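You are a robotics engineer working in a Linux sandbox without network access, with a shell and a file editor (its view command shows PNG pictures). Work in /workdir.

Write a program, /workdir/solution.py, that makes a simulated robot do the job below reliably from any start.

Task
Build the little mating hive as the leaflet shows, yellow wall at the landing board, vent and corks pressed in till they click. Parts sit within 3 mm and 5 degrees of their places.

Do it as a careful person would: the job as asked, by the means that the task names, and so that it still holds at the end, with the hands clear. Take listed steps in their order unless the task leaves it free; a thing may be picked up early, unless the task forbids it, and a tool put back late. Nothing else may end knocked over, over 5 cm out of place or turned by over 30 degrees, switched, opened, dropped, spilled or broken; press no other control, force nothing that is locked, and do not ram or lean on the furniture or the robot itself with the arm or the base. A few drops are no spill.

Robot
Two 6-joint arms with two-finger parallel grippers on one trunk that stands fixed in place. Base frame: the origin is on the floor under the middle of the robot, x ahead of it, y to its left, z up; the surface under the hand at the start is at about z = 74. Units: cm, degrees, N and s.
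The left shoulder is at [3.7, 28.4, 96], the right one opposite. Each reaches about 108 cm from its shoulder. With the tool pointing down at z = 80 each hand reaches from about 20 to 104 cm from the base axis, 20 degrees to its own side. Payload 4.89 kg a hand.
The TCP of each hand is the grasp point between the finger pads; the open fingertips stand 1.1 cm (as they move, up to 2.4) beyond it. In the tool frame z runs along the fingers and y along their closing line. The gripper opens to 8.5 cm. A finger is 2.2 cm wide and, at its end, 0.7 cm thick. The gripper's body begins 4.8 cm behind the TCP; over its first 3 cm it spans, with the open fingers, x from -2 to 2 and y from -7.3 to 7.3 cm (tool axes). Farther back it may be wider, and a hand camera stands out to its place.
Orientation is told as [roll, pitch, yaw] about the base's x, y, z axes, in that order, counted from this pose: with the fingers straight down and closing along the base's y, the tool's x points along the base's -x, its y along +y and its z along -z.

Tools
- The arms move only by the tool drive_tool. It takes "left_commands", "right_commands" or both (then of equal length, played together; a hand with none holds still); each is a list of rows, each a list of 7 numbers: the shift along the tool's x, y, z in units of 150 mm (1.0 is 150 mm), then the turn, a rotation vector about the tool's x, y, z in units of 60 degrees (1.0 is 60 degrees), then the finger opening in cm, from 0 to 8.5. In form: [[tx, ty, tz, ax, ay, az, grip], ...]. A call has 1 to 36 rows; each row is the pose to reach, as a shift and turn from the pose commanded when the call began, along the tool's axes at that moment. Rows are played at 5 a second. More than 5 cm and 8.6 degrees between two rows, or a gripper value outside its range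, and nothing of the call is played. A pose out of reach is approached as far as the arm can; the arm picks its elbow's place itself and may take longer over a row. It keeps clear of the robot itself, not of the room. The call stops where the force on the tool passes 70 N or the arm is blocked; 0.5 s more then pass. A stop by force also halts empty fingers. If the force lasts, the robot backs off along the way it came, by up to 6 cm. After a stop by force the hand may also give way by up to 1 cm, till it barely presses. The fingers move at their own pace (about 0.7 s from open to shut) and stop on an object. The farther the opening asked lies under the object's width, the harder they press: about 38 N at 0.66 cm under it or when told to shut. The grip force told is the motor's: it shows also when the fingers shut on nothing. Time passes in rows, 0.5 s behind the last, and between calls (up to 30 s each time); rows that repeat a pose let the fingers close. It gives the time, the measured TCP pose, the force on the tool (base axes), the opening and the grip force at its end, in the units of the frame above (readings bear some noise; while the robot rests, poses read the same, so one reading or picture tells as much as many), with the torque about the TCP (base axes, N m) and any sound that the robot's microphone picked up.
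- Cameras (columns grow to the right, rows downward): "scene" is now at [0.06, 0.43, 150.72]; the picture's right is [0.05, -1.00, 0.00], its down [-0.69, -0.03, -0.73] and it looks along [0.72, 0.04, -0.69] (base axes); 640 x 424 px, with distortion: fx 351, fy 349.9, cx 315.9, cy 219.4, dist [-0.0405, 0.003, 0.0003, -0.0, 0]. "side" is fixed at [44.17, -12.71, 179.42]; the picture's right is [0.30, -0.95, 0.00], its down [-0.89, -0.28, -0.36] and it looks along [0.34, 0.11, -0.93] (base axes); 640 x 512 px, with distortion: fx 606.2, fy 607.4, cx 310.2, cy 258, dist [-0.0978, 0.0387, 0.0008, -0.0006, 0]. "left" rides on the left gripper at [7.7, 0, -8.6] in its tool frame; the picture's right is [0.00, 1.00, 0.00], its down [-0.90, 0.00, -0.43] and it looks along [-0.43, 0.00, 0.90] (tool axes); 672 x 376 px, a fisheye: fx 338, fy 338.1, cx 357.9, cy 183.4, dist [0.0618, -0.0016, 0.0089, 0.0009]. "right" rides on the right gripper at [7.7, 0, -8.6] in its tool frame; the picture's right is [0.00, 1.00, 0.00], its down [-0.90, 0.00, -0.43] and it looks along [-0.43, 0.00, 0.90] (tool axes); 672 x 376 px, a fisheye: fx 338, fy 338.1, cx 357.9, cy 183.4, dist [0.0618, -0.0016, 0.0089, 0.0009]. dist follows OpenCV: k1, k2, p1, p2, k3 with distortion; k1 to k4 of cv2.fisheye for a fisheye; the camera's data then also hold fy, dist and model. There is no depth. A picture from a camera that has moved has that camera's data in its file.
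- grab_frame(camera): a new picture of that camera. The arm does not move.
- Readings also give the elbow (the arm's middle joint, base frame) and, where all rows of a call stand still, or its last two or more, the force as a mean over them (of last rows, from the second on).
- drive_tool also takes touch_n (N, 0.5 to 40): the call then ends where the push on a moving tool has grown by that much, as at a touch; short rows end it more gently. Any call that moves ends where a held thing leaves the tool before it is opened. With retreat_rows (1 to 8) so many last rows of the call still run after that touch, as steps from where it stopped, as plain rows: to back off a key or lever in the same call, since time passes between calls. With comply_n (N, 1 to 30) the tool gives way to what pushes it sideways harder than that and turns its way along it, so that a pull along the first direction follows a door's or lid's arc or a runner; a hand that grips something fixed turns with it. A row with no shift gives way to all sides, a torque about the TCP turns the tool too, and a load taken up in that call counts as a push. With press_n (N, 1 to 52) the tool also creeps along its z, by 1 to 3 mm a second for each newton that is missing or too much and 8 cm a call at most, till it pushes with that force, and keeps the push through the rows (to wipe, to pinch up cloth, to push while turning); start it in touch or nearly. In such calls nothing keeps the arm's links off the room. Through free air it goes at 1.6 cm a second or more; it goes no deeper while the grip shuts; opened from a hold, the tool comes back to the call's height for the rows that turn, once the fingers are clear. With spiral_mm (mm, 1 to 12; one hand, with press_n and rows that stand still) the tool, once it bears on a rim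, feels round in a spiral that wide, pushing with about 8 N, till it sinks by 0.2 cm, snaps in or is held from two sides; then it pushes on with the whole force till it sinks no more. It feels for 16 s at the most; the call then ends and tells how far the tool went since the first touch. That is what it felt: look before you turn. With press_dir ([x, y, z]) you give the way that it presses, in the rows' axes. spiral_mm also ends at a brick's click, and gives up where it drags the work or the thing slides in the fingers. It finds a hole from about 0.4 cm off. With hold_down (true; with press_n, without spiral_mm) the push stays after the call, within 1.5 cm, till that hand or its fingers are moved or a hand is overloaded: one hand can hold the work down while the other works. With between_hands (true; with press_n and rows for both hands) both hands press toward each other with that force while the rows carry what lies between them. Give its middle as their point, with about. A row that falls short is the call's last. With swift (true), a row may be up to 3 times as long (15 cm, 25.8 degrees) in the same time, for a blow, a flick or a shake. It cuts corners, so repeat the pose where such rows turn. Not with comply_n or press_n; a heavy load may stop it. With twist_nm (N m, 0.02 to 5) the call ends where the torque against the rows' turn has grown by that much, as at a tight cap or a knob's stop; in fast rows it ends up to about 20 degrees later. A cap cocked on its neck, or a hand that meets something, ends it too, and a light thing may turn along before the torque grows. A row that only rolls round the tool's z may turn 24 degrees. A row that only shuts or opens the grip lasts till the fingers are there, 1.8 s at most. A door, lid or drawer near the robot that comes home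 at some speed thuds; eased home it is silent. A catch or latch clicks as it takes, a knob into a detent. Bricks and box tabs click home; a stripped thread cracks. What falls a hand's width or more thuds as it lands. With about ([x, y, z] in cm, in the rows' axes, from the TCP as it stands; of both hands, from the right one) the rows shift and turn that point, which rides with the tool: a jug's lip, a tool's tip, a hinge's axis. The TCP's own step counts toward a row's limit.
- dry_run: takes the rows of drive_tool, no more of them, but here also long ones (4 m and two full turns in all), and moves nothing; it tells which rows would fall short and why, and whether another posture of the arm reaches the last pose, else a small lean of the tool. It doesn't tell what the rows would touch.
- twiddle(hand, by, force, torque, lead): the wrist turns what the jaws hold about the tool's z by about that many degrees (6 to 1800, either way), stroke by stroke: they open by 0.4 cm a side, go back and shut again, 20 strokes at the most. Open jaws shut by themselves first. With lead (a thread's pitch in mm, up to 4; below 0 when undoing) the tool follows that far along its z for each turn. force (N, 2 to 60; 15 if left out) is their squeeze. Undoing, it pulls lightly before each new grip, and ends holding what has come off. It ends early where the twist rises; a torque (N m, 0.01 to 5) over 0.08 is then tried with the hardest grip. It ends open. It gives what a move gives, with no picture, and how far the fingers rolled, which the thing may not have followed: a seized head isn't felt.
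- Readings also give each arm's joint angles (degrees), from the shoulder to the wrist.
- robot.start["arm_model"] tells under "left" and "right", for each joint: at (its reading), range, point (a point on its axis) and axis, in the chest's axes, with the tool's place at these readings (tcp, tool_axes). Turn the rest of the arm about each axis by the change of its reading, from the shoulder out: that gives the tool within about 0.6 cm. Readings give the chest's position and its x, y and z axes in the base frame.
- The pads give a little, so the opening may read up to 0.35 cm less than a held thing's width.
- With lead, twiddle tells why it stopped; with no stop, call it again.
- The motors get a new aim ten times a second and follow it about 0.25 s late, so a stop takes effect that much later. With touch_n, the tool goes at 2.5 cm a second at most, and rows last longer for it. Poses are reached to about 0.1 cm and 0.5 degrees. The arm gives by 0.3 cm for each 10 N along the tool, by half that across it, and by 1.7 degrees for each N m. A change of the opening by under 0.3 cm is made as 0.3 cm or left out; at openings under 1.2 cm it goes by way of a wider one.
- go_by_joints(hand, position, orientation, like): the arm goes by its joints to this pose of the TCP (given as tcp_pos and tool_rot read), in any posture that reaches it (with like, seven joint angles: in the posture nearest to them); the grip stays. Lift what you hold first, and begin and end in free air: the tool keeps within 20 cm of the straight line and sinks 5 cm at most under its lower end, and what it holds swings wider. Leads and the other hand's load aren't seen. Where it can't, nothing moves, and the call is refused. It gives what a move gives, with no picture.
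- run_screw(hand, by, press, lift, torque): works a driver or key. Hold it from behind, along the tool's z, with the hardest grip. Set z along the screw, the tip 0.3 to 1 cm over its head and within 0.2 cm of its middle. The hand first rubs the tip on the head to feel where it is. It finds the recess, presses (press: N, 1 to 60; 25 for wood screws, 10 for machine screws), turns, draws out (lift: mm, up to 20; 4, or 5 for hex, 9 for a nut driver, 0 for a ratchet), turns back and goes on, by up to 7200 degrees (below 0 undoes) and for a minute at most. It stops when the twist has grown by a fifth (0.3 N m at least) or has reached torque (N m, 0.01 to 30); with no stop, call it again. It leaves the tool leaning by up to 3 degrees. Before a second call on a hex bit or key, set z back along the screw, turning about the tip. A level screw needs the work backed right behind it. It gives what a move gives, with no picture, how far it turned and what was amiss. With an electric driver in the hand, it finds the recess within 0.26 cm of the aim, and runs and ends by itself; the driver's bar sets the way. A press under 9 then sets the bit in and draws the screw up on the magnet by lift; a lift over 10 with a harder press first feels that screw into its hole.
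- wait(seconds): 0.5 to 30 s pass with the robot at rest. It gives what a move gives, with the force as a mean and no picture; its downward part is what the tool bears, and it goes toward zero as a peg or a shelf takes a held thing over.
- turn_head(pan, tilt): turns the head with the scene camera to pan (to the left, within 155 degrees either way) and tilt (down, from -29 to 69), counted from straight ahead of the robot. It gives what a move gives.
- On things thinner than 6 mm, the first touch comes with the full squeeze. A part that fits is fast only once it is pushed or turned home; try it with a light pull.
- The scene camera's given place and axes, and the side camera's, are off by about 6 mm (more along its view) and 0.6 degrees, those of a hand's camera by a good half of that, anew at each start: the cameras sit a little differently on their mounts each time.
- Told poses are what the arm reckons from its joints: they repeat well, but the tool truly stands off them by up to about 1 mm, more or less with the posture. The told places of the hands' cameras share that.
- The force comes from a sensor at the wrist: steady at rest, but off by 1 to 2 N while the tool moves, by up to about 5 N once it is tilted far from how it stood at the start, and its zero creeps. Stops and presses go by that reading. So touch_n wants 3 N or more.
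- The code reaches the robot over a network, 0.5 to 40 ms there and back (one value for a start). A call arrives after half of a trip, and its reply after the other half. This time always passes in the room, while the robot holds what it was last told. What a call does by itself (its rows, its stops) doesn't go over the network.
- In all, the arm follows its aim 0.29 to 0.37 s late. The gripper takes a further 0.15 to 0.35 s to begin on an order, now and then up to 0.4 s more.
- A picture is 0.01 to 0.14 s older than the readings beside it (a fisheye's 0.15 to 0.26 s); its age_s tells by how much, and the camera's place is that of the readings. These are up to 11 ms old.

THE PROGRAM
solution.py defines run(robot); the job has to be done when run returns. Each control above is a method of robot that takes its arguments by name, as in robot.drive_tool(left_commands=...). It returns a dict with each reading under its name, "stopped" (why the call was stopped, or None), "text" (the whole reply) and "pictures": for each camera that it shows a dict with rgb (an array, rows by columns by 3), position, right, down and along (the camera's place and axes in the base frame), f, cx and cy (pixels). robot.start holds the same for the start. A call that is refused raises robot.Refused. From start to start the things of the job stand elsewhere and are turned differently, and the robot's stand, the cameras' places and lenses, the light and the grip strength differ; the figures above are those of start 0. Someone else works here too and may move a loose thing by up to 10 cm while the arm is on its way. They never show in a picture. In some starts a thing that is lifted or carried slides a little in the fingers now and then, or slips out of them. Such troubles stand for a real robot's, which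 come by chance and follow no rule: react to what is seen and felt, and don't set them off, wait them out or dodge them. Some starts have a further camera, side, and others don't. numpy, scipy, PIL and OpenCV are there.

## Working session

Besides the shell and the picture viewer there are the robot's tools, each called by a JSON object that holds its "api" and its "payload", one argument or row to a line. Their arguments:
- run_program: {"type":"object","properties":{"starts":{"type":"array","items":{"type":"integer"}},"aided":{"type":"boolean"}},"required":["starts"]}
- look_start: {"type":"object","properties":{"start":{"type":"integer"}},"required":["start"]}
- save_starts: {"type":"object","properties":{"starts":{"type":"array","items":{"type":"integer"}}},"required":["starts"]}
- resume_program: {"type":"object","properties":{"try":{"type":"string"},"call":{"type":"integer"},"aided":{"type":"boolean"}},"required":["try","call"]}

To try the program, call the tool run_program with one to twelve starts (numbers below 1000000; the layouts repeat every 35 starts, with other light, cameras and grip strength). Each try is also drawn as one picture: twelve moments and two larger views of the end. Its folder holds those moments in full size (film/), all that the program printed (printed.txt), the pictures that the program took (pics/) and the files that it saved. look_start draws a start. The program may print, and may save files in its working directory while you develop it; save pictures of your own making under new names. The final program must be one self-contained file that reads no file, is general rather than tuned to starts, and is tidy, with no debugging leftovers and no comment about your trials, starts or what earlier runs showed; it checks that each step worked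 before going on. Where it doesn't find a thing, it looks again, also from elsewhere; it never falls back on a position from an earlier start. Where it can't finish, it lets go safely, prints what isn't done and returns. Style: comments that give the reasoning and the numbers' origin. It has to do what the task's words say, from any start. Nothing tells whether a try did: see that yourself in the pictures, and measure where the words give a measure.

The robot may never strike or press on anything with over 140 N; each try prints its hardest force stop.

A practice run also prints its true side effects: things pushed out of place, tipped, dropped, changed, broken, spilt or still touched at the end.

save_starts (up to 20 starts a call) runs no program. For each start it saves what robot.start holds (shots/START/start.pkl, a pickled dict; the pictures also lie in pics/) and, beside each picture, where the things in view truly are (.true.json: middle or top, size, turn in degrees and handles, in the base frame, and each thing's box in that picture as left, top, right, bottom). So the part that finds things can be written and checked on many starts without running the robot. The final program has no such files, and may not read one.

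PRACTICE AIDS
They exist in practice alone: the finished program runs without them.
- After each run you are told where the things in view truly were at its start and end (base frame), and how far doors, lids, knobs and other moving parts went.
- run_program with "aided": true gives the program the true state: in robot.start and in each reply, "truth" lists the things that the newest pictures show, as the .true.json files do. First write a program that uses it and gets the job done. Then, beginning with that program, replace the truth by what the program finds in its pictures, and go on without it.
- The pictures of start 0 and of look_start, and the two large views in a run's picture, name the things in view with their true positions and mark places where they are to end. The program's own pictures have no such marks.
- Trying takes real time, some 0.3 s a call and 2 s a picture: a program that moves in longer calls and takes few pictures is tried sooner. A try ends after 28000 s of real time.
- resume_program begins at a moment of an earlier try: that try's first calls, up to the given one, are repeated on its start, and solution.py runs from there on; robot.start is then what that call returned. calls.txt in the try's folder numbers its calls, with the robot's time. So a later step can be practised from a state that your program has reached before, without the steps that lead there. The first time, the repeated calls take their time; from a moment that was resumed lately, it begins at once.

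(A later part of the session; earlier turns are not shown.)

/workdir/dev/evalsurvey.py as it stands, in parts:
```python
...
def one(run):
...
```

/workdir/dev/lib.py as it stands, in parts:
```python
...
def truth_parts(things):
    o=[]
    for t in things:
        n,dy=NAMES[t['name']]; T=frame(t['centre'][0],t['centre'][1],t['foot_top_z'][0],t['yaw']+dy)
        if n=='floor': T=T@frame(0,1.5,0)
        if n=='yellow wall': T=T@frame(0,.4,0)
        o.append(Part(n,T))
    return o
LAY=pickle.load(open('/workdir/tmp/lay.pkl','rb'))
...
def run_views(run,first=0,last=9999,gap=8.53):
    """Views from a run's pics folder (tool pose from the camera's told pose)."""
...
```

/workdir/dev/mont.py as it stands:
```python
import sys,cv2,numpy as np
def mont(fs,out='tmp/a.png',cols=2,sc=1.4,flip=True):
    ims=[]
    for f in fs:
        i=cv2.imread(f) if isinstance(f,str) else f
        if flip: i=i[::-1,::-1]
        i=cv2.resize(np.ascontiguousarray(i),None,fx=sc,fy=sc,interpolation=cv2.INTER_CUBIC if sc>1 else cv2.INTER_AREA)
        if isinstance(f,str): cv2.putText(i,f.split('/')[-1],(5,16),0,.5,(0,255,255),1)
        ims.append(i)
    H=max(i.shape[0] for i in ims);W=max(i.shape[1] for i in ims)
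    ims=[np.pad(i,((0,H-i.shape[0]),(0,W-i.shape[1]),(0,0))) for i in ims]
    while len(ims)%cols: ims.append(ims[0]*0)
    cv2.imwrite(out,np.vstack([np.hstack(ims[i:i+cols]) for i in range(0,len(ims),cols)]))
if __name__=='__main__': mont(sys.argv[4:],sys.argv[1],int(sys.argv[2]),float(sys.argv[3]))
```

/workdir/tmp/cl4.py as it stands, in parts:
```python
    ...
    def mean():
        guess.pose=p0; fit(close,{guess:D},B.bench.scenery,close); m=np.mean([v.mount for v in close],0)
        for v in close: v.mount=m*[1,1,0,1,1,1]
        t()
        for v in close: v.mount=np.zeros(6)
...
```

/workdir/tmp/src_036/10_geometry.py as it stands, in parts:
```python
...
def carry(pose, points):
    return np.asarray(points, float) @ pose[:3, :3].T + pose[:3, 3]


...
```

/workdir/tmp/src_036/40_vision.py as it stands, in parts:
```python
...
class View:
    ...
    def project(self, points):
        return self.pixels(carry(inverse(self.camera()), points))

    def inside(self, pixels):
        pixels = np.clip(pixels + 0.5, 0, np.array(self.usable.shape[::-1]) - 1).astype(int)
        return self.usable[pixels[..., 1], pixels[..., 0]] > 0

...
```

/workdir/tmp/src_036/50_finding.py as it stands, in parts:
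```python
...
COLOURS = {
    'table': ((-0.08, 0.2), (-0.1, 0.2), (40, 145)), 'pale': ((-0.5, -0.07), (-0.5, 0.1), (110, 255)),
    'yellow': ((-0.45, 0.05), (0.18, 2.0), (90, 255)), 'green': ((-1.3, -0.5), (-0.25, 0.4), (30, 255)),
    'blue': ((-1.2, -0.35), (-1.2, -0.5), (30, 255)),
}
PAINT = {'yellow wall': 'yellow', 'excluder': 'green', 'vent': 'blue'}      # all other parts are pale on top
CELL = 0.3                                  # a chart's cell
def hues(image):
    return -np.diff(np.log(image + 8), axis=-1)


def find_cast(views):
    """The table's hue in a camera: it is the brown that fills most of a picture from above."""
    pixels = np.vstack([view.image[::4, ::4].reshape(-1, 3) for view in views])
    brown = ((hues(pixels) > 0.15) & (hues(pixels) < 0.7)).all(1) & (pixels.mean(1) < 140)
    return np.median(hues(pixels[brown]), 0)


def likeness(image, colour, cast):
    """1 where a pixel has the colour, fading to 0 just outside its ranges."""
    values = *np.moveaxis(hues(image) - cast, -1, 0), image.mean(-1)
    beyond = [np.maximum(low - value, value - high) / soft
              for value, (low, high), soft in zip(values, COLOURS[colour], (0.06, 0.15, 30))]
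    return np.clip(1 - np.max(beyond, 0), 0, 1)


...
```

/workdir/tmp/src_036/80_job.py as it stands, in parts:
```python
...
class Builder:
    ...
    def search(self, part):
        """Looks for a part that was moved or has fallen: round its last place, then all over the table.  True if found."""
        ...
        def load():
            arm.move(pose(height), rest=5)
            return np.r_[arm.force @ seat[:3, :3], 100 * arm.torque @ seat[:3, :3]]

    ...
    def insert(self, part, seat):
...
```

```bash
cd /workdir && cat src/60_bench.py && grep -n "\.image\|\.cast\|likeness" src/*.py && cat tmp/g36.py && cat dev/evalsurvey.py && cat dev/lib.py
```

```text
# ---------------------------------------------------------------- what stands on the table

# The leaflet's parts, those first that are hardest to mistake for another.
BILL = ['roof', 'floor', 'crown board', 'feeder', 'yellow wall', 'excluder', *['frame'] * 4, 'white wall',
        'end wall', 'end wall', 'gate', 'vent', 'cork', 'cork']
AREA = (45, -70), (112, 85)                 # the part of the room that the hands can work in
SURE = 0.5                                  # a false guess hardly ever finds this share of its edges


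def rest_pose(name):
    return frame(z=TABLE - (RACKS[name][0][0][2] if name in RACKS else 0))


def squared(shape, pose):
    """A pose turned about the shape's middle until the axis that is nearest to the vertical stands vertical."""
    up = pose[:3, abs(pose[2, :3]).argmax()]
    middle, axis = frame(*carry(pose, shape.middle)), np.cross(up * np.sign(up[2]), [0, 0, 1])
    return middle @ screw([0, 0, 0, *unit(axis) * np.degrees(np.arcsin(norm(axis)))]) @ inverse(middle) @ pose


def ranked(guesses):
    return sorted(guesses, key=Part.merit, reverse=True)


def distinct(guesses, distance):
    """Those guesses that lie apart from all before them."""
    return [there for index, there in enumerate(guesses)
            if all(norm(there.middle() - other.middle()) > distance for other in guesses[:index])]


class Bench:
    """The parts, their racks and whatever else is in the way."""

    def __init__(self):
        self.parts, self.racks = [], []
        self.foreign = joined([])
        self.margins = np.full((1, 1), np.inf)      # how far each cell of the area lies inside the table's edge
        self.front = AREA[0][0]                     # x of the table's edge toward the robot

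    def named(self, *names):
        """The parts of some kinds, without the fallen ones."""
        return [part for part in self.parts if part.name in names and not part.fallen()]

    def nearest(self, name, pose, but=()):
        return min((part for part in self.named(name) if part not in but),
                   key=lambda part: norm(part.pose[:3, 3] - pose[:3, 3]), default=None)

    def standing(self, but=(), core=False):
        """The solids of the racks and of the parts that no hand holds."""
        return joined([solids(part.pose, part.shape.opaque if core else part.shape.boxes)
                       for part in self.parts if not part.arm and part not in but] + self.racks)

    def obstacles(self, but=()):
        top = solids(np.eye(4), [box(self.front - 0.3, 150, -150, 150, TABLE - 10, TABLE)])
        return joined([self.standing(but), self.foreign, top])

    def covers(self, view, but=()):
        return joined([view.hands] + [solids(part.seen_from(view), part.shape.opaque)
                                      for part in self.parts if part.arm and part not in but])

    def scenery(self, view, part):
        """What may hide a part in a view."""
        if part.name == 'pads':
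            return joined([])
        return joined([self.covers(view, [part]), self.standing([part], core=True)])

    def chart(self, views, area=AREA, but=()):
        return Chart(views, *area, lambda view: joined([self.covers(view), self.standing(but, core=True)]))

    def find(self, name, shape, chart, rest, but=()):
        """The best place for such a part that no known part takes, or None if nothing looks like it."""
        taken = self.standing(but, core=True)

        def scenery(view, part):
            rack = solids(part.pose, RACKS[name] if rest[2, 2] > 0.9 and rest[2, 3] > TABLE else [])
            return joined([self.covers(view), taken, rack])

        vacant = (found for found in chart.candidates(shape, PAINT.get(name, 'pale'), rest)
                  if self.room(found[1][:2, 3]) > 1 and clearance(solids(found[1], shape.opaque), taken) > -0.3)
        merits = {}
        for score, pose in itertools.islice(vacant, 16):
            part = Part(name, pose, shape)
            fit(chart.views, {part: STANDING}, scenery)
            LOG.append('%d/%d/%d'%(100*score,100*part.support,part.hits))
            # Half of a long wall's upper edges are those of its notches, which show little contrast.
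            if score * part.support > (0.1 if name in ('yellow wall', 'white wall') else 0.22):
                merits[part] = score * part.merit()
        best = max(merits, key=merits.get, default=None)
        if best:
            locate(chart.views, best, STANDING, scenery)
            best.pose = slid(rest, best.pose)
        return best if best and best.support > 0.4 else None

    def follow(self, views, part, spread=None, tries=4000):
        """Fits a part that rests near where it was last seen: it may have slid and turned on its support."""
        before, spins = part.pose, part.shape.round and abs(part.pose[2, 2]) > 0.999
        if spread is None:
            spread = doubt(0.6, 0.6, 0.06, 0.1, 0.1, 0.1 if spins else 3, about=inverse(before) @ frame(*part.middle()))
        locate(views, part, spread, self.scenery, tries)
        part.pose = slid(before, part.pose)

    def reconsider(self, views, part, start, spread, gain, tries=4000):
        """Searches widely for a part that has just been fitted.  True if that finds it better.

        A wide search finds some edges anywhere, so it is believed only if it finds more of them by some gain.
        """
        guess = Part(part.name, start, part.shape, part.arm)
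        locate(views, guess, spread, lambda view, _: self.scenery(view, part), tries)
        TRACE('slid', self, guess.support, between(start, guess.pose), _truth(part.name, guess.seen_from(views[0])))
        better = guess.support > max(gain * part.support, 0.3)
        if better:
            part.pose, part.support = guess.pose, guess.support
        return better

    def fallen_guesses(self, name, shape, views, area, hints):
        """Guesses at a part that may lie any way up: first those that lie square on something, then those that lean."""
        others, fixed = self.obstacles(), self.obstacles([part for part in self.parts if part.support < SURE])
        spread = doubt(*[0.5] * 3, *[30 / shape.radius] * 3, about=frame(*shape.middle))

        def guess(pose):
            there = Part(name, pose, shape)
            for _ in range(2):
                fit(views, {there: spread}, self.scenery, reaches=(6, 3, 1.5))
            return there

        def possible(pose, slack):
            # It has to rest on something.  It may overlap a part that shows badly, as it may have pushed that aside.
            body = solids(pose, shape.opaque)
            return (max(clearance(body, others), -clearance(body, fixed)) < slack < clearance(body, self.foreign)
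                    and self.room(carry(pose, shape.middle)) > 0)

        def polished(guesses, count):
            # A fit may have caught on the wrong ones of some parallel edges, or lie far off along its right ones.
            slides = [doubt(*0.2 + axis * shape.radius / 2.5, *[10 / shape.radius] * 3, about=frame(*shape.middle)) for axis in np.eye(3)]
            for there, wider in itertools.product(guesses[:count], [1.4 * spread, *slides, 1.4 * spread]):
                locate(views, there, wider, self.scenery, 2500)
            return guesses

        poses = (pose for pose in Space(self, views, *area, PAINT.get(name, 'pale')).candidates(shape) if possible(pose, 1.2))
        rough = polished(distinct(ranked(map(guess, [*hints, *itertools.islice(poses, 8)])), 1.0), 2)
        leaning = polished(ranked(guess(there.pose @ turn) for there in rough[:3] for turn in shape.look_alikes()), 4)
        leaning, square = [there for there in ranked(leaning) if possible(there.pose, 0.7)][:12], []
        for there in leaning:
            pose = squared(shape, there.pose)
            if np.radians(norm(between(pose, there.pose)[3:])) * shape.radius < 0.8:
                lying = shape.on_table(pose)
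                square.append(Part(name, lying if pose[2, 3] - lying[2, 3] < 0.4 else pose, shape))
                self.follow(views, square[-1], tries=0)
        return square, leaning

    def unexplained(self, view):
        """A view without the edges of the known parts, from which a search could piece together almost anything."""
        rest = copy.copy(view)
        rest.usable = view.usable.copy()
        for part in self.parts:
            edges, _ = visible_edges(view, part, self.scenery(view, part))
            ends = view.project(carry(part.seen_from(view), edges[:, :1] + edges[:, 1:2] * [[-0.2], [0.2]]))
            cv2.polylines(rest.usable, ends.round().astype(np.int32), False, 0, 3)
        return rest

    def align(self, views, guess):
        """Shifts some views of a guess alike, till they agree.  The tool stands up to 1 mm off its told pose."""
        spread = doubt(0.3, 0.3, 0.3, 5, 5, 5, about=frame(*guess.shape.middle))
        fit(views, {copy.copy(guess): spread}, self.scenery, views)
        mounts = [view.mount for view in views]
        for view in views:
            view.mount = np.mean(mounts, 0) * [1, 1, 0, 1, 1, 1]

    def guesses(self, part, views, area, places, hints):
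        """Where a lost part may be, the likeliest first: at one of some places, upright within an area, or fallen there.

        The hints are poses from which the search for a fallen part begins, too.
        """
        views = [self.unexplained(view) for view in views]
        chart, standing = self.chart(views, area), [Part(part.name, place, part.shape) for place in places]
        for there, place in zip(standing, places):
            fit(views, {there: doubt(0.2, 0.1, 0.03, 0.3, 0.3, 0.5)}, self.scenery, reaches=(4, 2.5, 1.5))
            there.pose = slid(place, there.pose)
        for rest in [frame(z=TABLE)] + [rest_pose(part.name)] * (part.name in RACKS):
            standing += filter(None, [self.find(part.name, part.shape, chart, rest)])
        hints = hints + [there.pose for there in standing if there.support > 0.25]
        square, leaning = self.fallen_guesses(part.name, part.shape, views, area, hints)
        # The more a pose is free to move, the more edges it finds anywhere.  A board hardly ever lands on its head.
        for group, credit in ((standing, 1.15), (square, 1.12), (leaning, 1.0)):
            for there in group:
                there.credit = credit * (0.8 if there.name in RACKS and there.pose[2, 2] < -0.9 else 1)
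        return ranked(standing + square + leaning)

    def missing(self):
        return [name for index, name in enumerate(BILL) if BILL[:index].count(name) >= len(self.named(name))]

    def adjust(self, views, fingers):
        """Fits all parts and the cameras' mounts together."""
        doubts = {**{part: STANDING for part in self.parts}, **{part: EXACT for part in fingers}}
        fit(views, doubts, self.scenery, [part.arm for part in fingers], reaches=(5, 3, 2, 1.5, 1.5))
        for part in self.parts:
            part.pose = part.home = slid(rest_pose(part.name), part.pose)
        self.racks = [solids(part.pose, RACKS[part.name]) for part in self.parts if part.name in RACKS]

    def take_stock(self, views, fingers):
        """Finds the parts that are still missing.

        Large parts come first: they tell the mounts' turn and what is hidden, which sharpens the chart for the rest.
        """
        for wanted in (BILL[:4], BILL[:13], BILL):
            chart = self.chart(views)
            for name in filter(wanted.__contains__, self.missing()):
                LOG.append('\n'+name)
                part = self.find(name, SHAPES[name], chart, rest_pose(name))
                if part:
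                    self.parts.append(part)
                    if name in RACKS:
                        self.racks.append(solids(part.pose, RACKS[name]))
            self.adjust(views, fingers)
            self.map_table(self.chart(views))

    def map_table(self, chart):
        """Maps the table, and what stands on it that is no known part."""
        votes, sights = 0, 0
        for view, image, weight in chart.projections(TABLE):
            votes, sights = votes + weight * likeness(image, 'table', view.arm.cast), sights + weight
        seen, share = sights > 0.02, votes / (sights + 1e-6)
        # The table is the convex outline of the largest patch that the views agree on and of the parts.
        agreed = cv2.morphologyEx(np.uint8(seen & (share > 0.6)), cv2.MORPH_OPEN, np.ones((5, 5)))
        patch = max(cv2.findContours(agreed, cv2.RETR_EXTERNAL, cv2.CHAIN_APPROX_SIMPLE)[0], key=cv2.contourArea)[:, 0]
        outline = np.vstack([patch, *[(part.pose[:2, 3] - AREA[0]) / CELL for part in self.parts]])
        table = cv2.fillConvexPoly(np.zeros_like(agreed), cv2.convexHull(outline.astype(np.int32)), 1)
        self.margins = cv2.distanceTransform(table, cv2.DIST_L2, 5) * CELL
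        self.front = AREA[0][0] + CELL * np.median(table[table.any(1)].argmax(1))
        strange = cv2.morphologyEx(np.uint8(seen & (share < 0.15) & (self.margins > 1.5)), cv2.MORPH_OPEN, np.ones((5, 5)))
        # Each foreign thing counts as twice as tall as it is wide, up to the leaflets' 28 cm, in strips 3 cm wide.
        count, labels, stats, _ = cv2.connectedComponentsWithStats(strange)
        blocks = []
        for label, row in itertools.product(range(1, count), range(0, len(labels), 10)):
            cells = chart.cells[row:row + 10][labels[row:row + 10] == label]
            height = min(28, 2 * CELL * np.sqrt(stats[label, cv2.CC_STAT_AREA]))
            if len(cells):
                blocks.append([[*cells.min(0), TABLE], [*cells.max(0), TABLE + height]])
        self.foreign = solids(np.eye(4), blocks)

    def room(self, points):
        """How far points lie inside the table's edge."""
        cell = np.clip((np.asarray(points)[..., :2] - AREA[0]) / CELL, 0, np.array(self.margins.shape[::-1]) - 1).astype(int)
        return self.margins[cell[..., 1], cell[..., 0]]
src/30_arm.py:123:        self.cast = None                    # the table's hue in this camera
src/40_vision.py:14:        self.image = cv2.GaussianBlur(picture['rgb'].astype(np.float32), (0, 0), 0.6)
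src/40_vision.py:15:        self.usable = np.pad(np.ones(np.subtract(self.image.shape[:2], 14), np.uint8), 7)      # without a border
src/40_vision.py:49:        height, width = self.image.shape[:2]
src/40_vision.py:90:    profile = sum(sample(view.image, track + k * tangent[:, None], cv2.INTER_CUBIC) for k in (-1.5, 0, 1.5)) / 3
src/50_finding.py:45:            scores += stride * contrasts(view, slants(view.image, 1.5), part.seen_from(view) @ poses, edges[::stride])
src/50_finding.py:63:    scores = contrasts(views[0], slants(np.mean([view.image for view in views], 0), 1.0), poses, fingers.shape.edges)
src/50_finding.py:92:    pixels = np.vstack([view.image[::4, ::4].reshape(-1, 3) for view in views])
src/50_finding.py:97:def likeness(image, colour, cast):
src/50_finding.py:121:            yield view, sample(cv2.GaussianBlur(view.image, (0, 0), 0.8), pixels), weight.astype(np.float32)
src/50_finding.py:124:        """Edge directions (two channels) and the colour's likeness in one plane."""
src/50_finding.py:129:                total = total + np.dstack([slants(image, 0.6), likeness(image, colour, view.arm.cast)]) * weight[..., None]
src/55_space.py:33:            rays = view.rays(np.dstack(np.indices(view.image.shape[:2])[::-1]))
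src/55_space.py:36:            slant = slants(view.image, max(0.8, 0.35 * CELL * view.picture['f'] / norm(middle - view.camera()[:3, 3])))
src/55_space.py:41:            layers = np.dstack([forms, likeness(view.image, colour, view.arm.cast)]).astype(np.float32)
src/60_bench.py:223:            votes, sights = votes + weight * likeness(image, 'table', view.arm.cast), sights + weight
src/80_job.py:161:            arm.cast = find_cast(own)
import sys; sys.path.insert(0,'/workdir/dev')
from lib import *
from lib import _load
RUN='032_start1036'
def state():
    B=_load('/workdir/runs/033_start1036/ck206.pkl')
    B.hive.pose=frame(75.0,11.0,74,-5)@frame(0,1.5,0)
    return B
def views(B,a,b):
    def pic(f):
        p=json.load(open(f)); p['rgb']=cv2.imread(f[:-4]+'png')[:,:,::-1].copy(); return p
    V=[]
    st={'left':None,'right':None}
    for f in sorted(glob.glob(f'/workdir/runs/{RUN}/pics/*.json')):
        n,k=re.search(r'(\d+)_(\w+)\.json',f).groups()
        if a<=int(n)<=b and k in B.arms:
            arm=B.arms[k]; arm.gap=8.5; B.other(arm).pose=PARKED[B.other(arm).side]
            told=View(arm,pic(f),[arm]).told
            cam=frame(*EYE); cam[:3,:3]=Rotation.from_matrix(np.array([[0,1,0],[-.902,0,-.431],[-.431,0,.902]]).T).as_matrix()
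            arm.pose=told@inverse(cam); v=View(arm,pic(f),B.arms.values()); v.n=int(n); V.append(v)
    return V
if __name__=='__main__':
    B=state(); V=views(B,326,445)
    B.bench.follow(V[:12],B.hive); print(B.hive.pose[:3,3],heading(B.hive.pose),B.hive.support)
    c=carry(B.hive.pose,[ENTRANCE,-6.45,DECK+5]); T=[]
    for v in V:
        u=v.project(c[None])[0]; d=norm(v.camera()[:3,3]-c); side=(inverse(B.hive.pose)@v.camera())[1,3]
        if side<-12 and 40<u[0]<630 and 40<u[1]<340:
            r=int(338*7/d); im=cv2.getRectSubPix(v.picture['rgb'][:,:,::-1].copy(),(2*r,2*r),tuple(map(float,u)))
            im=cv2.resize(im[::-1,::-1],(330,330),interpolation=cv2.INTER_CUBIC); cv2.putText(im,'%d %.0f'%(v.n,d),(4,16),0,.5,(0,255,255),1); T.append((d,im))
    T=[t for _,t in sorted(T,key=lambda t:t[0])[:8]]
    mont(T,'/workdir/tmp/a.png',4,1,False)
import sys,re,os; sys.path.insert(0,'dev')
from lib import *
import lib
def one(run):
    s=int(run.split('start')[-1]); t=time.time(); LOG.clear()
    V,arms=run_views(run,0,26); V=V[:8]; B=Bench(); fingers=[]
    for a in arms.values():
        own=[v for v in V if v.arm is a]; a.cast=find_cast(own); fingers.append(find_mount(a,own))
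    B.take_stock(V,fingers); T=truth_parts(LAY[s%35]); o=[]
    for p in B.parts:
        q=min((q for q in T if q.name==p.name),key=lambda q:norm(q.pose[:2,3]-p.pose[:2,3])); e=norm(q.pose[:2,3]-p.pose[:2,3])
        a=0 if p.shape.round else min(abs(wrap(heading(p.pose@t)-heading(q.pose))) for t in turns(p.name))
        if e>.3 or a>1.5 or p.support<.55: o.append('%s e%.2f a%.1f s%.2f'%(p.name,e,a,p.support))
    pickle.dump(' '.join(LOG),open(f'tmp/survlog_{s}.pkl','wb'))
    return '%s %.0fs missing %s pads %s foreign %d | %s'%(run,time.time()-t,B.missing(),np.array([f.support for f in fingers]),len(B.foreign),'; '.join(o))
if __name__=='__main__':
    from multiprocessing import Pool
    for r in Pool(2).imap(one,sys.argv[1:]): print(r,flush=True)
import sys,glob,json,pickle,time
sys.path.insert(0,'/workdir/dev')
for _f in sorted(glob.glob('/workdir/src/*.py')): exec(compile(open(_f).read(),_f,'exec'),globals())
from mont import mont
np.set_printoptions(suppress=True,linewidth=200,precision=2)
class FakeArm:
    def __init__(s,side): s.side=side; s.mount=np.zeros(6)
def survey_views(run):
    log=pickle.load(open(f'/workdir/runs/{run}/log.pkl','rb')); fs=sorted(glob.glob(f'/workdir/runs/{run}/pics/*.png')); fs=[f for f in fs if '/000_' not in f]
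    arms={s:FakeArm(s) for s in('left','right')}; V=[]
    for (side,p,pose,gap,truth),f in zip(log,fs):
        a=arms[side]; a.pose=pose; a.gap=gap; p['rgb']=cv2.imread(f)[:,:,::-1].copy(); V.append(View(a,p))
    return V,arms
NAMES={'hive floor':('floor',0),'yellow front wall':('yellow wall',0),'white long wall':('white wall',0),'end wall':('end wall',90),'comb frame':('frame',90),'queen excluder':('excluder',90),'feeder tub':('feeder',90),'entrance gate':('gate',0),'crown board':('crown board',0),'hive roof':('roof',0),'vent insert':('vent',0),'cork stopper':('cork',0)}
def truth_parts(things):
    o=[]
    for t in things:
        n,dy=NAMES[t['name']]; T=frame(t['centre'][0],t['centre'][1],t['foot_top_z'][0],t['yaw']+dy)
        if n=='floor': T=T@frame(0,1.5,0)
        if n=='yellow wall': T=T@frame(0,.4,0)
        o.append(Part(n,T))
    return o
LAY=pickle.load(open('/workdir/tmp/lay.pkl','rb'))
def overlay(view,parts,z=2,scenery=None,extra=(),crop=False,col=(0,0,255)):
    im=cv2.resize(view.picture['rgb'][:,:,::-1],None,fx=z,fy=z,interpolation=cv2.INTER_CUBIC); U=[]
    for p in parts:
        e,w=visible_edges(view,p,scenery(view,p) if scenery else view.hands)
        for u in view.project(carry(p.seen_from(view),e[:,0])) if len(e) else []:
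            cv2.circle(im,tuple(np.round(((u+.5)*z-.5)*8).astype(int)),6,col,-1,cv2.LINE_AA,3); U.append(u)
    for T,bx in extra:
        for u in view.project(carry(T,Shape(bx).edges[:,0])): cv2.circle(im,tuple(np.round(((u+.5)*z-.5)*8).astype(int).clip(-99999,99999)),5,(0,255,0),-1,cv2.LINE_AA,3)
    if crop and U:
        U=np.array(U); a=np.maximum((U.min(0)-15)*z,0).astype(int); b=((U.max(0)+15)*z).astype(int); im=im[a[1]:b[1],a[0]:b[0]]
    return im
LOG=[]; Part.credit=1.0
def renewb(b):
    for p in b.parts:
        if p.name!='floor': p.shape=SHAPES[p.name]
        else: p.shape.middle,p.shape.radius=SHAPES['floor'].middle,SHAPES['floor'].radius
    if not hasattr(b,'front'): b.front=AREA[0][0]+CELL*np.median((b.margins>0)[(b.margins>0).any(1)].argmax(1))-.6; b.racks={p:solids(p.home,RACKS[p.name]) for p in b.racks}
    if isinstance(b.racks,dict): b.racks=list(b.racks.values())
    return b
def bench_for(s):
    import os
    for f in sorted(glob.glob(f'/workdir/runs/*_start{s}/surveyed.pkl'))[-1:]: return renewb(_load(f).bench)
    if os.path.exists(f'/workdir/tmp/bench{s}.pkl'):
        B=pickle.load(open(f'/workdir/tmp/bench{s}.pkl','rb'))
        for p in B.parts: p.home,p.grip,p.clicked=p.pose,None,False
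        return renewb(B)
    B=Bench(); B.parts=truth_parts(LAY[s]); g=B.named('gate')[0].pose[:2,3]-[65.2,-9]
    for p in B.parts:
        if p.name in RACKS: B.racks.append(solids(p.pose,RACKS[p.name]))
    c=np.stack(np.meshgrid(*(np.arange(a,b,CELL) for a,b in zip(*AREA))),-1)
    B.margins=np.clip(np.minimum(c[...,0]-56.9-g[0],54+g[1]-c[...,1]),0,None)
    B.foreign=solids(np.eye(4),[box(100+g[0],112,-1+g[1],35+g[1],74,102),box(99+g[0],112,-70+g[1],-35+g[1],74,102)])
    rng=np.random.default_rng(s)
    while 1:
        p=Part('cork',frame(rng.uniform(61,72)+g[0],rng.uniform(-20,35)+g[1],74))
        if clearance(p.solids(),B.standing(),5)>4: B.parts.append(p); B.front=56.9+g[0]; return B
_t=open('/workdir/dev/trace.py').read(); exec(_t[:_t.index('_run=run')],globals())
def TRACE(*a): pass
def fixview(view,B=None):
    view.image=cv2.GaussianBlur(view.picture['rgb'].astype(np.float32),(0,0),0.6)
    if not hasattr(view,'tools'): view.tools={view.arm:view.tool}; view.hands=solids(view.tool,hand_boxes(view.gap)[:-1]); view.mount=np.zeros(6)
    view.usable=np.pad(np.ones(np.subtract(view.image.shape[:2], 14), np.uint8), 7)
    view.tool=view.tools[view.arm]; return view
def loadv(f,many=False):
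    B,views,part,before=_load(f); views=[fixview(v) for v in (views if isinstance(views,list) else [views])]
    return B,views if many else views[0],part,before
def run_views(run,first=0,last=9999,gap=8.53):
    """Views from a run's pics folder (tool pose from the camera's told pose)."""
    import re
    s=int(run.split('start')[-1]); arms={k:FakeArm(k) for k in SIDES}; nom={}; V=[]
    def pic(f):
        p=json.load(open(f)); p['rgb']=cv2.imread(f[:-4]+'png')[:,:,::-1].copy(); return p
    ck=sorted(glob.glob(f'/workdir/runs/{run}/ck*.pkl'))
    for k,a in arms.items():
        a.pose,a.gap=np.eye(4),gap; t=View(a,pic(f'/workdir/runs/{run}/pics/000_{k}.json'),[a]).told
        st=pickle.load(open(f'/workdir/shots/{s}/start.pkl','rb')); r=st[k+'_tool_rot']
        nom[k]=inverse(frame(*st[k+'_tcp_pos'],r[2],r[1],r[0])@DOWN)@t
    for f in sorted(glob.glob(f'/workdir/runs/{run}/pics/*.json')):
        n,k=re.search(r'(\d+)_(\w+)\.json',f).groups()
        if int(n)>max(first,0) and int(n)<=last and k in arms:
            a=arms[k]; a.pose=View(a,pic(f),[a]).told@inverse(nom[k]); v=View(a,pic(f),[a]); v.tool=a.pose; v.n=int(n); V.append(v)
    return V,arms
```

```bash
cd /workdir && ls runs/036_start1047 runs/036_start1047/pics | head -80; ls shots | head -80; nproc; free -g
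```

```text
runs/036_start1047:
calls.txt
film
film.png
pics
printed.txt
solution.py

runs/036_start1047/pics:
000_left.json
000_left.png
000_right.json
000_right.png
000_scene.json
000_scene.png
000_side.json
000_side.png
004_left.json
004_left.png
006_left.json
006_left.png
009_left.json
009_left.png
011_left.json
011_left.png
015_right.json
015_right.png
018_right.json
018_right.png
020_right.json
020_right.png
023_right.json
023_right.png
027_left.json
027_left.png
030_left.json
030_left.png
032_left.json
032_left.png
036_right.json
036_right.png
039_right.json
039_right.png
041_right.json
041_right.png
045_left.json
045_left.png
048_left.json
048_left.png
050_left.json
050_left.png
052_left.json
052_left.png
056_right.json
056_right.png
058_right.json
058_right.png
061_right.json
061_right.png
063_right.json
063_right.png
067_left.json
067_left.png
069_left.json
069_left.png
072_left.json
072_left.png
074_left.json
074_left.png
078_right.json
078_right.png
080_right.json
080_right.png
082_right.json
082_right.png
084_right.json
084_right.png
088_left.json
088_left.png
090_left.json
0
1
10
11
12
13
14
15
16
17
18
19
2
20
21
22
23
24
25
26
27
28
29
3
30
31
32
33
34
4
5
6
7
8
9
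2
               total        used        free      shared  buff/cache   available
Mem:               3           0           2           0           0           3
Swap:              0           0           0
```

{"api": "save_starts", "payload": {
  "starts": [1047]
}}

```text
shots/1047: start.pkl, pics/000_scene.true.json, pics/000_right.true.json, pics/000_left.true.json, pics/000_side.true.json
```

```bash
cd /workdir && cat runs/036_start1047/printed.txt | head -30; cat dev/build.py; cat py; sed -n 1,16p src/00_head.py
```

```text
not found: roof, floor, crown board, yellow wall, white wall, end wall, end wall, vent, cork, cork
numpy/_core/fromnumeric.py:3860: RuntimeWarning: Mean of empty slice.
  return _methods._mean(a, axis=axis, dtype=dtype,
numpy/_core/_methods.py:136: RuntimeWarning: invalid value encountered in divide
  ret = um.true_divide(
max() iterable argument is empty
not found: roof, floor, crown board, yellow wall, white wall, end wall, end wall, vent, cork, cork
not found: roof, floor, crown board, yellow wall, white wall, vent, cork, cork
max() iterable argument is empty
max() iterable argument is empty
max() iterable argument is empty
not found: roof, floor, crown board, yellow wall, white wall, end wall, end wall, vent, cork, cork
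not found: roof, floor, crown board, yellow wall, white wall, end wall, end wall, vent, cork, cork
not found: roof, floor, crown board, yellow wall, white wall, end wall, end wall, vent, cork, cork
gave up
Not built in: vent, end wall, end wall, white wall, yellow wall, gate, feeder, excluder, frame, frame, frame, frame, crown board, cork, cork, roof
"""dev: concatenates src/*.py (and optionally dev tails; a .pkl argument is a checkpoint to resume) into solution.py"""
import sys,glob,os
def source(*args):
    ck=[os.path.abspath(a) for a in args if a.endswith('.pkl')]; tails=[a for a in args if a.endswith('.py')]
    s=''.join(open(f).read() for f in sorted(glob.glob('/workdir/src/*.py')))
    if tails: return s+'\n\nRESUME=%r\n'%(ck[0] if ck else None)+''.join('\n\n'+open(t).read() for t in tails)
    return ''.join(l for l in s.splitlines(True) if not l.strip().startswith(('TRACE(','LOG.append(')))
if __name__=='__main__':
    s=source(*sys.argv[1:]); compile(s,'solution.py','exec'); open('/workdir/solution.py','w').write(s); print(len(s.splitlines()),'lines')
#!/bin/bash
cd /workdir; PYTHONPATH=/workdir/dev:$PYTHONPATH PYTHONDONTWRITEBYTECODE=1 OMP_NUM_THREADS=1 OPENBLAS_NUM_THREADS=1 exec python3 "$@"
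"""Builds the mating hive of the leaflet with two arms and their hand cameras.

Units are cm, degrees and N.  A pose is a 4 x 4 matrix.
"""
import copy
import functools
import itertools
import re

import cv2
import numpy as np
from scipy.linalg import block_diag
from scipy.spatial import KDTree
from scipy.spatial.transform import Rotation

TABLE = 74.0                                # height of the table top, as the task gives it
```

```bash
cd /workdir && cat > tmp/meds.py <<'E'
import glob,cv2,numpy as np,re
np.set_printoptions(suppress=True,precision=2,linewidth=200)
R={}
for d in sorted(glob.glob('runs/*_start*')):
    s=int(d.split('start')[-1])
    if int(d[5:8])<20: continue
    for k in('left','right'):
        f=[x for x in sorted(glob.glob(f'{d}/pics/*_{k}.png')) if '/000_' not in x][:4]
        if len(f)==4 and int(re.search(r'(\d+)_\w+\.png',f[-1]).group(1))<30:
            R[s,k]=np.median(np.vstack([cv2.imread(x)[::4,::4,::-1].reshape(-1,3) for x in f]),0)
K=list(R); M=np.array([R[k] for k in K]); L=np.log(M/[126,96,69]); print(len(K))
o=np.argsort(-abs(L).max(1))
for i in o[:14]: print(K[i],M[i],L[i])
print(np.percentile(L.mean(1),[0,5,50,95,100]))
E
./py tmp/meds.py; ./py - <<'E'
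from mont import mont
import cv2,glob
f=[x for x in sorted(glob.glob('/workdir/runs/036_start1047/pics/*_left.png'))][1:5]
import numpy as np
im=[cv2.imread(x) for x in f[:2]]
g=np.array([69/159,96/132,126/64])
mont(im+[np.clip(i*g,0,255).astype(np.uint8) for i in im],'/workdir/tmp/a.png',2,1,False)
E
```

```text
188
(1047, 'left') [ 64. 132. 159.] [-0.68  0.32  0.83]
(157, 'left') [185. 144.  94.] [0.38 0.41 0.31]
(156, 'right') [98. 69. 49.] [-0.25 -0.33 -0.34]
(128, 'right') [99. 70. 49.] [-0.24 -0.32 -0.34]
(1037, 'left') [175. 132.  97.] [0.33 0.32 0.34]
(1039, 'left') [133. 109.  96.] [0.05 0.13 0.33]
(131, 'right') [108.  75.  50.] [-0.15 -0.25 -0.32]
(165, 'left') [152. 121.  95.] [0.19 0.23 0.32]
(154, 'left') [155. 121.  95.] [0.21 0.23 0.32]
(1021, 'right') [105.  77.  51.] [-0.18 -0.22 -0.3 ]
(1026, 'left') [170. 124.  80.] [0.3  0.26 0.15]
(141, 'left') [133. 105.  93.] [0.05 0.09 0.3 ]
(147, 'left') [144. 115.  92.] [0.13 0.18 0.29]
(130, 'right') [97. 73. 52.] [-0.26 -0.27 -0.28]
[-0.31 -0.18  0.    0.22  0.37]
```

View /workdir/tmp/a.png

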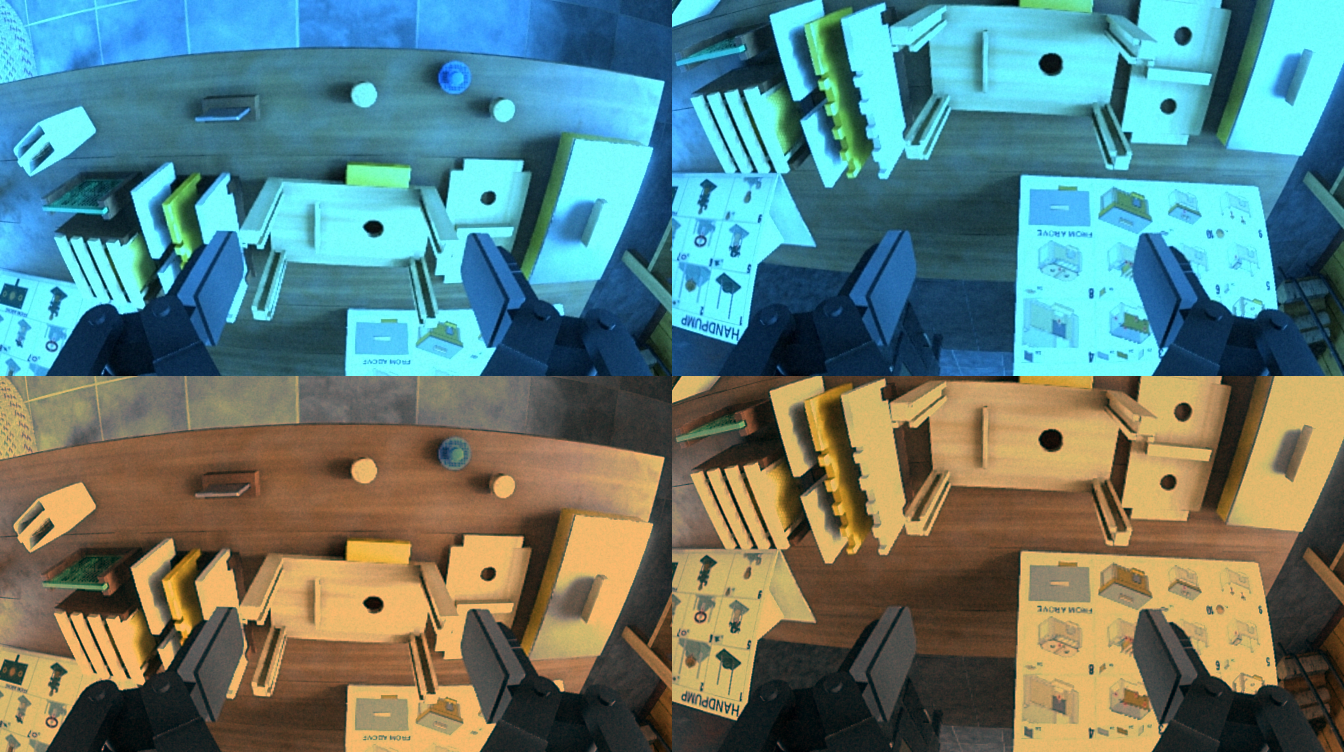

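```bash
cd /workdir && python3 - <<'E'
import re
def sub(f,a,b,n=1):
    s=open(f).read(); assert s.count(a)==n,(f,a,s.count(a)); open(f,'w').write(s.replace(a,b))
sub('src/30_arm.py',"        self.cast = None                    # the table's hue in this camera\n",
"        self.gains = np.ones(3, np.float32)     # what takes a strong colour cast out of this camera's pictures\n        self.cast = None                    # the table's hue in them\n")
sub('src/40_vision.py',"cv2.GaussianBlur(picture['rgb'].astype(np.float32), (0, 0), 0.6)","cv2.GaussianBlur(picture['rgb'] * arm.gains, (0, 0), 0.6)")
sub('src/50_finding.py','''def find_cast(views):
    """The table's hue in a camera: it is the brown that fills most of a picture from above."""
    pixels = np.vstack([view.image[::4, ::4].reshape(-1, 3) for view in views])
''','''def balance(arm, views):
    """The colours' ranges allow for a slight cast.  One that doubles a channel against another is taken out first."""
    change = np.float32(BROWN / (np.median([view.image for view in views], (0, 1, 2)) + 1))
    if change.max() > 2 * change.min():
        arm.gains *= change
        for view in views:
            view.image *= change


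def find_cast(views):
    """The table's hue in a camera: it is the brown that fills most of a picture from above."""
    pixels = np.vstack([view.image[::4, ::4].reshape(-1, 3) for view in views])
''')
sub('src/50_finding.py','''def likeness(image, colour, cast):
    """1 where a pixel has the colour, fading to 0 just outside its ranges."""
    values = *np.moveaxis(hues(image) - cast, -1, 0), image.mean(-1)
''','''def likeness(image, colour, arm):
    """1 where a pixel of an arm's camera has the colour, fading to 0 just outside its ranges."""
    # A channel that a strong cast has burnt out is brighter than it shows: about as bright as the brightest one.
    burnt = (arm.gains < 1) & (image > 225 * arm.gains)
    image = np.maximum(image, 0.95 * image.max(-1, keepdims=True) * burnt)
    values = *np.moveaxis(hues(image) - arm.cast, -1, 0), image.mean(-1)
''')
sub('src/50_finding.py',"PAINT = {","BROWN = np.array([126, 96, 69])             # the median colour of pictures of the table, in a camera without a cast\nPAINT = {")
sub('src/50_finding.py',"colour, view.arm.cast)","colour, view.arm)")
sub('src/55_space.py',"colour, view.arm.cast)","colour, view.arm)")
sub('src/60_bench.py',"'table', view.arm.cast)","'table', view.arm)")
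sub('src/80_job.py',"            arm.cast = find_cast(own)\n","            balance(arm, own)\n            arm.cast = find_cast(own)\n")
sub('dev/lib.py',"s.side=side; s.mount=np.zeros(6)","s.side=side; s.mount=np.zeros(6); s.gains=np.ones(3,np.float32)")
sub('dev/evalsurvey.py',"a.cast=find_cast(own)","balance(a,own); a.cast=find_cast(own)")
E
time ./py dev/evalsurvey.py 036_start1047; ./py -c "
import pickle; print(pickle.load(open('tmp/survlog_1047.pkl','rb')))"
```

```text
036_start1047 40s missing ['vent'] pads [0.54 0.61] foreign 16 | cork e17.98 a0.0 s0.73

roof 68/48/780 63/48/740 33/32/518 32/32/519 29/28/403 28/29/405 27/28/483 27/20/295 26/20/293 23/18/298 22/18/295 22/29/473 19/16/235 19/30/312 19/28/458 17/28/303 
floor 45/49/2882 24/43/2612 19/24/1513 17/14/660 16/17/1060 15/15/947 15/15/688 15/12/506 15/15/699 15/22/1335 14/16/621 14/14/620 14/17/797 14/15/984 14/23/1326 14/11/599 
crown board 58/49/839 57/49/839 23/40/474 22/20/288 20/20/341 19/40/470 19/31/449 18/21/511 18/22/352 18/24/315 18/21/306 18/22/286 17/21/511 17/22/276 17/24/523 17/20/322 
feeder 70/57/496 69/57/495 39/17/137 38/17/141 35/30/252 34/33/102 32/21/348 32/22/363 32/17/284 32/22/359 32/25/98 32/29/114 31/21/349 31/26/103 31/29/114 31/22/362 
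yellow wall 38/62/1028 34/43/740 25/38/618 23/34/606 22/36/603 22/33/543 19/29/476 19/34/610 17/32/505 16/18/70 16/30/466 16/28/471 15/21/352 14/30/475 14/15/68 13/25/419 
excluder 83/69/456 82/69/455 30/23/165 29/19/133 24/23/60 23/23/60 21/19/111 21/24/63 19/25/77 19/26/73 19/17/50 18/26/77 18/26/73 18/25/67 17/26/72 17/34/107 
frame 87/53/550 87/53/551 84/48/503 83/48/501 82/52/466 82/52/466 78/52/591 76/52/591 42/27/230 42/20/208 42/27/230 42/21/227 42/23/262 41/22/197 41/23/258 41/22/196 
frame 84/60/462 83/60/462 82/57/449 82/57/449 78/57/564 76/57/565 42/27/230 42/27/230 42/26/238 41/25/231 40/35/198 40/26/163 39/25/178 38/30/181 38/30/183 38/21/68 
frame 82/57/449 82/57/449 78/67/536 76/67/538 42/27/230 42/27/230 42/33/193 41/32/193 40/35/198 40/26/163 39/25/178 38/30/181 38/30/183 38/21/68 38/35/314 37/33/324 
frame 82/57/449 82/57/449 42/27/230 42/27/230 42/46/179 41/47/184 40/35/198 40/26/163 39/25/178 38/30/181 38/30/183 38/21/68 38/35/314 37/33/324 37/25/178 37/21/142 
white wall 43/73/954 36/52/693 35/45/533 34/39/461 34/31/350 33/37/453 32/47/549 30/31/329 30/20/183 29/18/170 28/41/506 28/18/129 28/35/424 27/23/286 27/16/150 27/18/165 
end wall 66/77/568 66/71/490 65/71/490 63/77/568 38/39/269 36/13/54 36/39/269 36/13/54 35/28/146 35/26/138 33/47/369 33/46/381 32/20/119 32/19/44 32/28/166 32/20/118 
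end wall 66/75/488 65/75/488 38/49/278 36/13/54 36/49/278 36/13/54 35/28/146 35/26/138 32/20/119 32/19/44 32/20/118 31/20/118 31/19/44 30/14/81 30/9/53 30/9/53 
gate 68/79/321 67/79/321 64/27/166 64/28/167 61/27/133 61/27/133 60/27/157 60/30/145 60/30/145 56/28/146 56/28/136 56/28/136 54/27/163 54/25/131 53/27/142 53/29/167 
vent 14/64/212 
cork 75/65/121 71/73/175 
cork 75/65/121
real	0m40.471s
user	0m39.318s
sys	0m0.647s
```

```bash
cd /workdir && cat > tmp/wb.py <<'E'
import sys; sys.path.insert(0,'dev')
from lib import *
for run in sys.argv[1:]:
    s=int(run.split('start')[-1])
    V,arms=run_views(run,0,26); V=V[:8]
    for a in arms.values():
        own=[v for v in V if v.arm is a]; balance(a,own); a.cast=find_cast(own); print(a.side,a.gains,a.cast)
    T=truth_parts(LAY[s%35])
    for p in T:
        if p.name in('vent','cork','gate','floor','roof'): 
            top=carry(p.pose,[0,0,p.shape.high[2] if p.name!='floor' else 1.0]); o=[]
            for v in V:
                u=v.project(top[None])[0]
                if v.inside(u[None])[0]:
                    c=cv2.getRectSubPix(v.image,(5,5),tuple(map(float,u))).reshape(-1,3).mean(0); o.append('%s %s %s'%(v.arm.side[0],c.round(),hues(c)-v.arm.cast))
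            print(p.name,top,*o,sep='\n   ')
E
./py tmp/wb.py 036_start1047; grep -c cork shots/1047/pics/*.true.json
```

```text
left [1.94 0.72 0.43] [0.32 0.35]
right [1. 1. 1.] [0.32 0.38]
floor
   [82.5  21.32 75.  ]
   l [237. 184. 110.] [-0.07  0.14]
   l [210. 173. 110.] [-0.13  0.08]
   l [220. 179. 110.] [-0.12  0.11]
   l [256. 184. 110.] [0.   0.14]
   r [253. 220. 149.] [-0.19 -0.01]
   r [254. 239. 168.] [-0.26 -0.04]
gate
   [65.2  6.  80. ]
   l [117.  92.  73.] [-0.1  -0.13]
   l [141. 105.  76.] [-0.04 -0.05]
   r [138. 107.  83.] [-0.08 -0.15]
roof
   [80.3 59.  79.7]
   l [245. 184. 110.] [-0.04  0.14]
   l [220. 183. 110.] [-0.14  0.14]
   l [216. 184. 110.] [-0.16  0.14]
   l [217. 170. 109.] [-0.08  0.08]
vent
   [61.1 34.3 76. ]
   l [100. 135. 109.] [-0.6  -0.15]
   l [ 81. 136. 109.] [-0.8  -0.14]
   r [205. 222. 242.] [-0.4  -0.46]
cork
   [64.7 41.  76. ]
   l [232. 184. 110.] [-0.09  0.14]
   l [253. 184. 110.] [-0.01  0.14]
shots/1047/pics/000_left.true.json:1
shots/1047/pics/000_right.true.json:1
shots/1047/pics/000_scene.true.json:1
shots/1047/pics/000_side.true.json:1
```

```bash
cd /workdir && python3 - <<'E'
def sub(f,a,b,n=1):
    s=open(f).read(); assert s.count(a)==n,(f,a,s.count(a)); open(f,'w').write(s.replace(a,b))
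sub('src/50_finding.py','''    # A channel that a strong cast has burnt out is brighter than it shows: about as bright as the brightest one.
    burnt = (arm.gains < 1) & (image > 225 * arm.gains)
    image = np.maximum(image, 0.95 * image.max(-1, keepdims=True) * burnt)
    values = *np.moveaxis(hues(image) - arm.cast, -1, 0), image.mean(-1)
    beyond = [np.maximum(low - value, value - high) / soft
              for value, (low, high), soft in zip(values, COLOURS[colour], (0.06, 0.15, 30))]
''','''    values = *np.moveaxis(hues(image) - arm.cast, -1, 0), image.mean(-1)
    # A channel that a strong cast has burnt out may truly be any brighter, so one end of its ranges doesn't count.
    red, green, blue = np.moveaxis((arm.gains >= 1) | (image < 225 * arm.gains), -1, 0)
    ends = (red, green), (green, blue), (True, True)
    beyond = [np.maximum((low - value) * lower, (value - high) * upper) / soft
              for value, (low, high), (lower, upper), soft in zip(values, COLOURS[colour], ends, (0.06, 0.15, 30))]
''')
E
time ./py dev/evalsurvey.py 036_start1047; ./py -c "
import pickle; print(pickle.load(open('tmp/survlog_1047.pkl','rb')))"
```

```text
036_start1047 37s missing [] pads [0.54 0.61] foreign 14 | cork e17.98 a0.0 s0.73

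roof 68/48/780 64/48/740 33/32/518 32/32/519 29/28/403 29/29/405 27/28/483 27/20/295 26/20/293 23/18/298 23/18/295 22/29/473 20/16/235 19/30/312 19/28/458 17/28/303 
floor 46/49/2882 24/43/2612 19/24/1513 17/14/660 16/17/1060 16/15/947 15/15/688 15/12/506 15/15/699 15/22/1335 15/16/621 14/15/984 14/14/620 14/23/1326 14/17/797 14/11/599 
crown board 58/49/839 58/49/839 23/40/474 23/20/288 20/20/341 19/40/475 19/31/449 19/22/352 19/21/511 18/24/315 18/21/306 18/22/286 17/22/276 17/21/511 17/24/523 17/20/322 
feeder 70/57/496 69/57/495 39/17/137 38/17/141 35/30/252 34/33/102 33/21/348 32/22/363 32/17/284 32/22/359 32/25/98 32/29/114 31/21/349 31/26/103 31/29/114 31/22/362 
yellow wall 39/62/1028 36/43/740 28/38/618 24/34/606 24/33/543 23/36/603 21/29/476 19/34/610 18/32/505 18/30/466 17/28/471 16/18/70 16/27/441 16/25/396 15/30/475 15/15/68 
excluder 85/69/456 83/69/455 31/19/65 30/21/72 30/23/165 29/19/133 27/19/64 26/20/66 24/33/118 24/23/60 23/23/60 23/25/83 21/19/111 21/24/63 21/30/55 20/26/85 
frame 87/53/550 87/53/551 84/48/503 83/48/501 82/52/466 82/52/466 78/52/591 76/52/591 42/27/230 42/20/208 42/23/262 42/27/230 42/21/227 42/23/258 41/22/197 41/22/196 
frame 84/60/462 83/60/462 82/57/449 82/57/449 78/57/564 76/57/565 42/27/230 42/26/238 42/27/230 42/25/231 40/35/198 40/26/163 39/25/178 38/30/181 38/30/183 38/21/68 
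frame 82/57/449 82/57/449 78/67/536 76/67/538 42/27/230 42/33/193 42/27/230 42/32/193 40/35/198 40/26/163 39/25/178 38/30/181 38/30/183 38/21/68 38/35/314 37/33/324 
frame 82/57/449 82/57/449 42/27/230 42/46/179 42/27/230 42/47/184 40/35/198 40/26/163 39/25/178 38/30/181 38/30/183 38/21/68 38/35/314 37/33/324 37/25/178 37/21/142 
white wall 43/73/954 36/52/693 35/45/533 34/39/461 34/31/350 33/37/453 32/47/549 30/31/329 30/20/183 29/18/170 28/18/129 28/41/506 28/35/424 27/23/286 27/16/150 27/18/165 
end wall 66/77/568 66/71/490 65/71/490 64/77/568 38/39/269 36/13/54 36/13/54 36/39/269 35/28/146 35/26/138 33/47/369 33/46/381 32/20/119 32/19/44 32/28/166 32/20/118 
end wall 66/75/488 65/75/488 38/49/278 36/13/54 36/13/54 36/49/278 35/28/146 35/26/138 32/20/119 32/19/44 32/20/118 31/20/118 31/19/44 30/14/81 30/21/98 30/9/53 
gate 68/79/321 67/79/321 64/27/166 64/28/167 61/27/133 61/27/133 60/27/157 60/30/145 60/30/145 56/28/146 56/28/136 56/28/136 54/27/163 54/26/141 54/25/131 53/27/142 
vent 47/64/214 27/25/65 20/26/85 
cork 75/65/121 73/73/175 
cork 75/65/121
real	0m37.289s
user	0m37.147s
sys	0m0.420s
```

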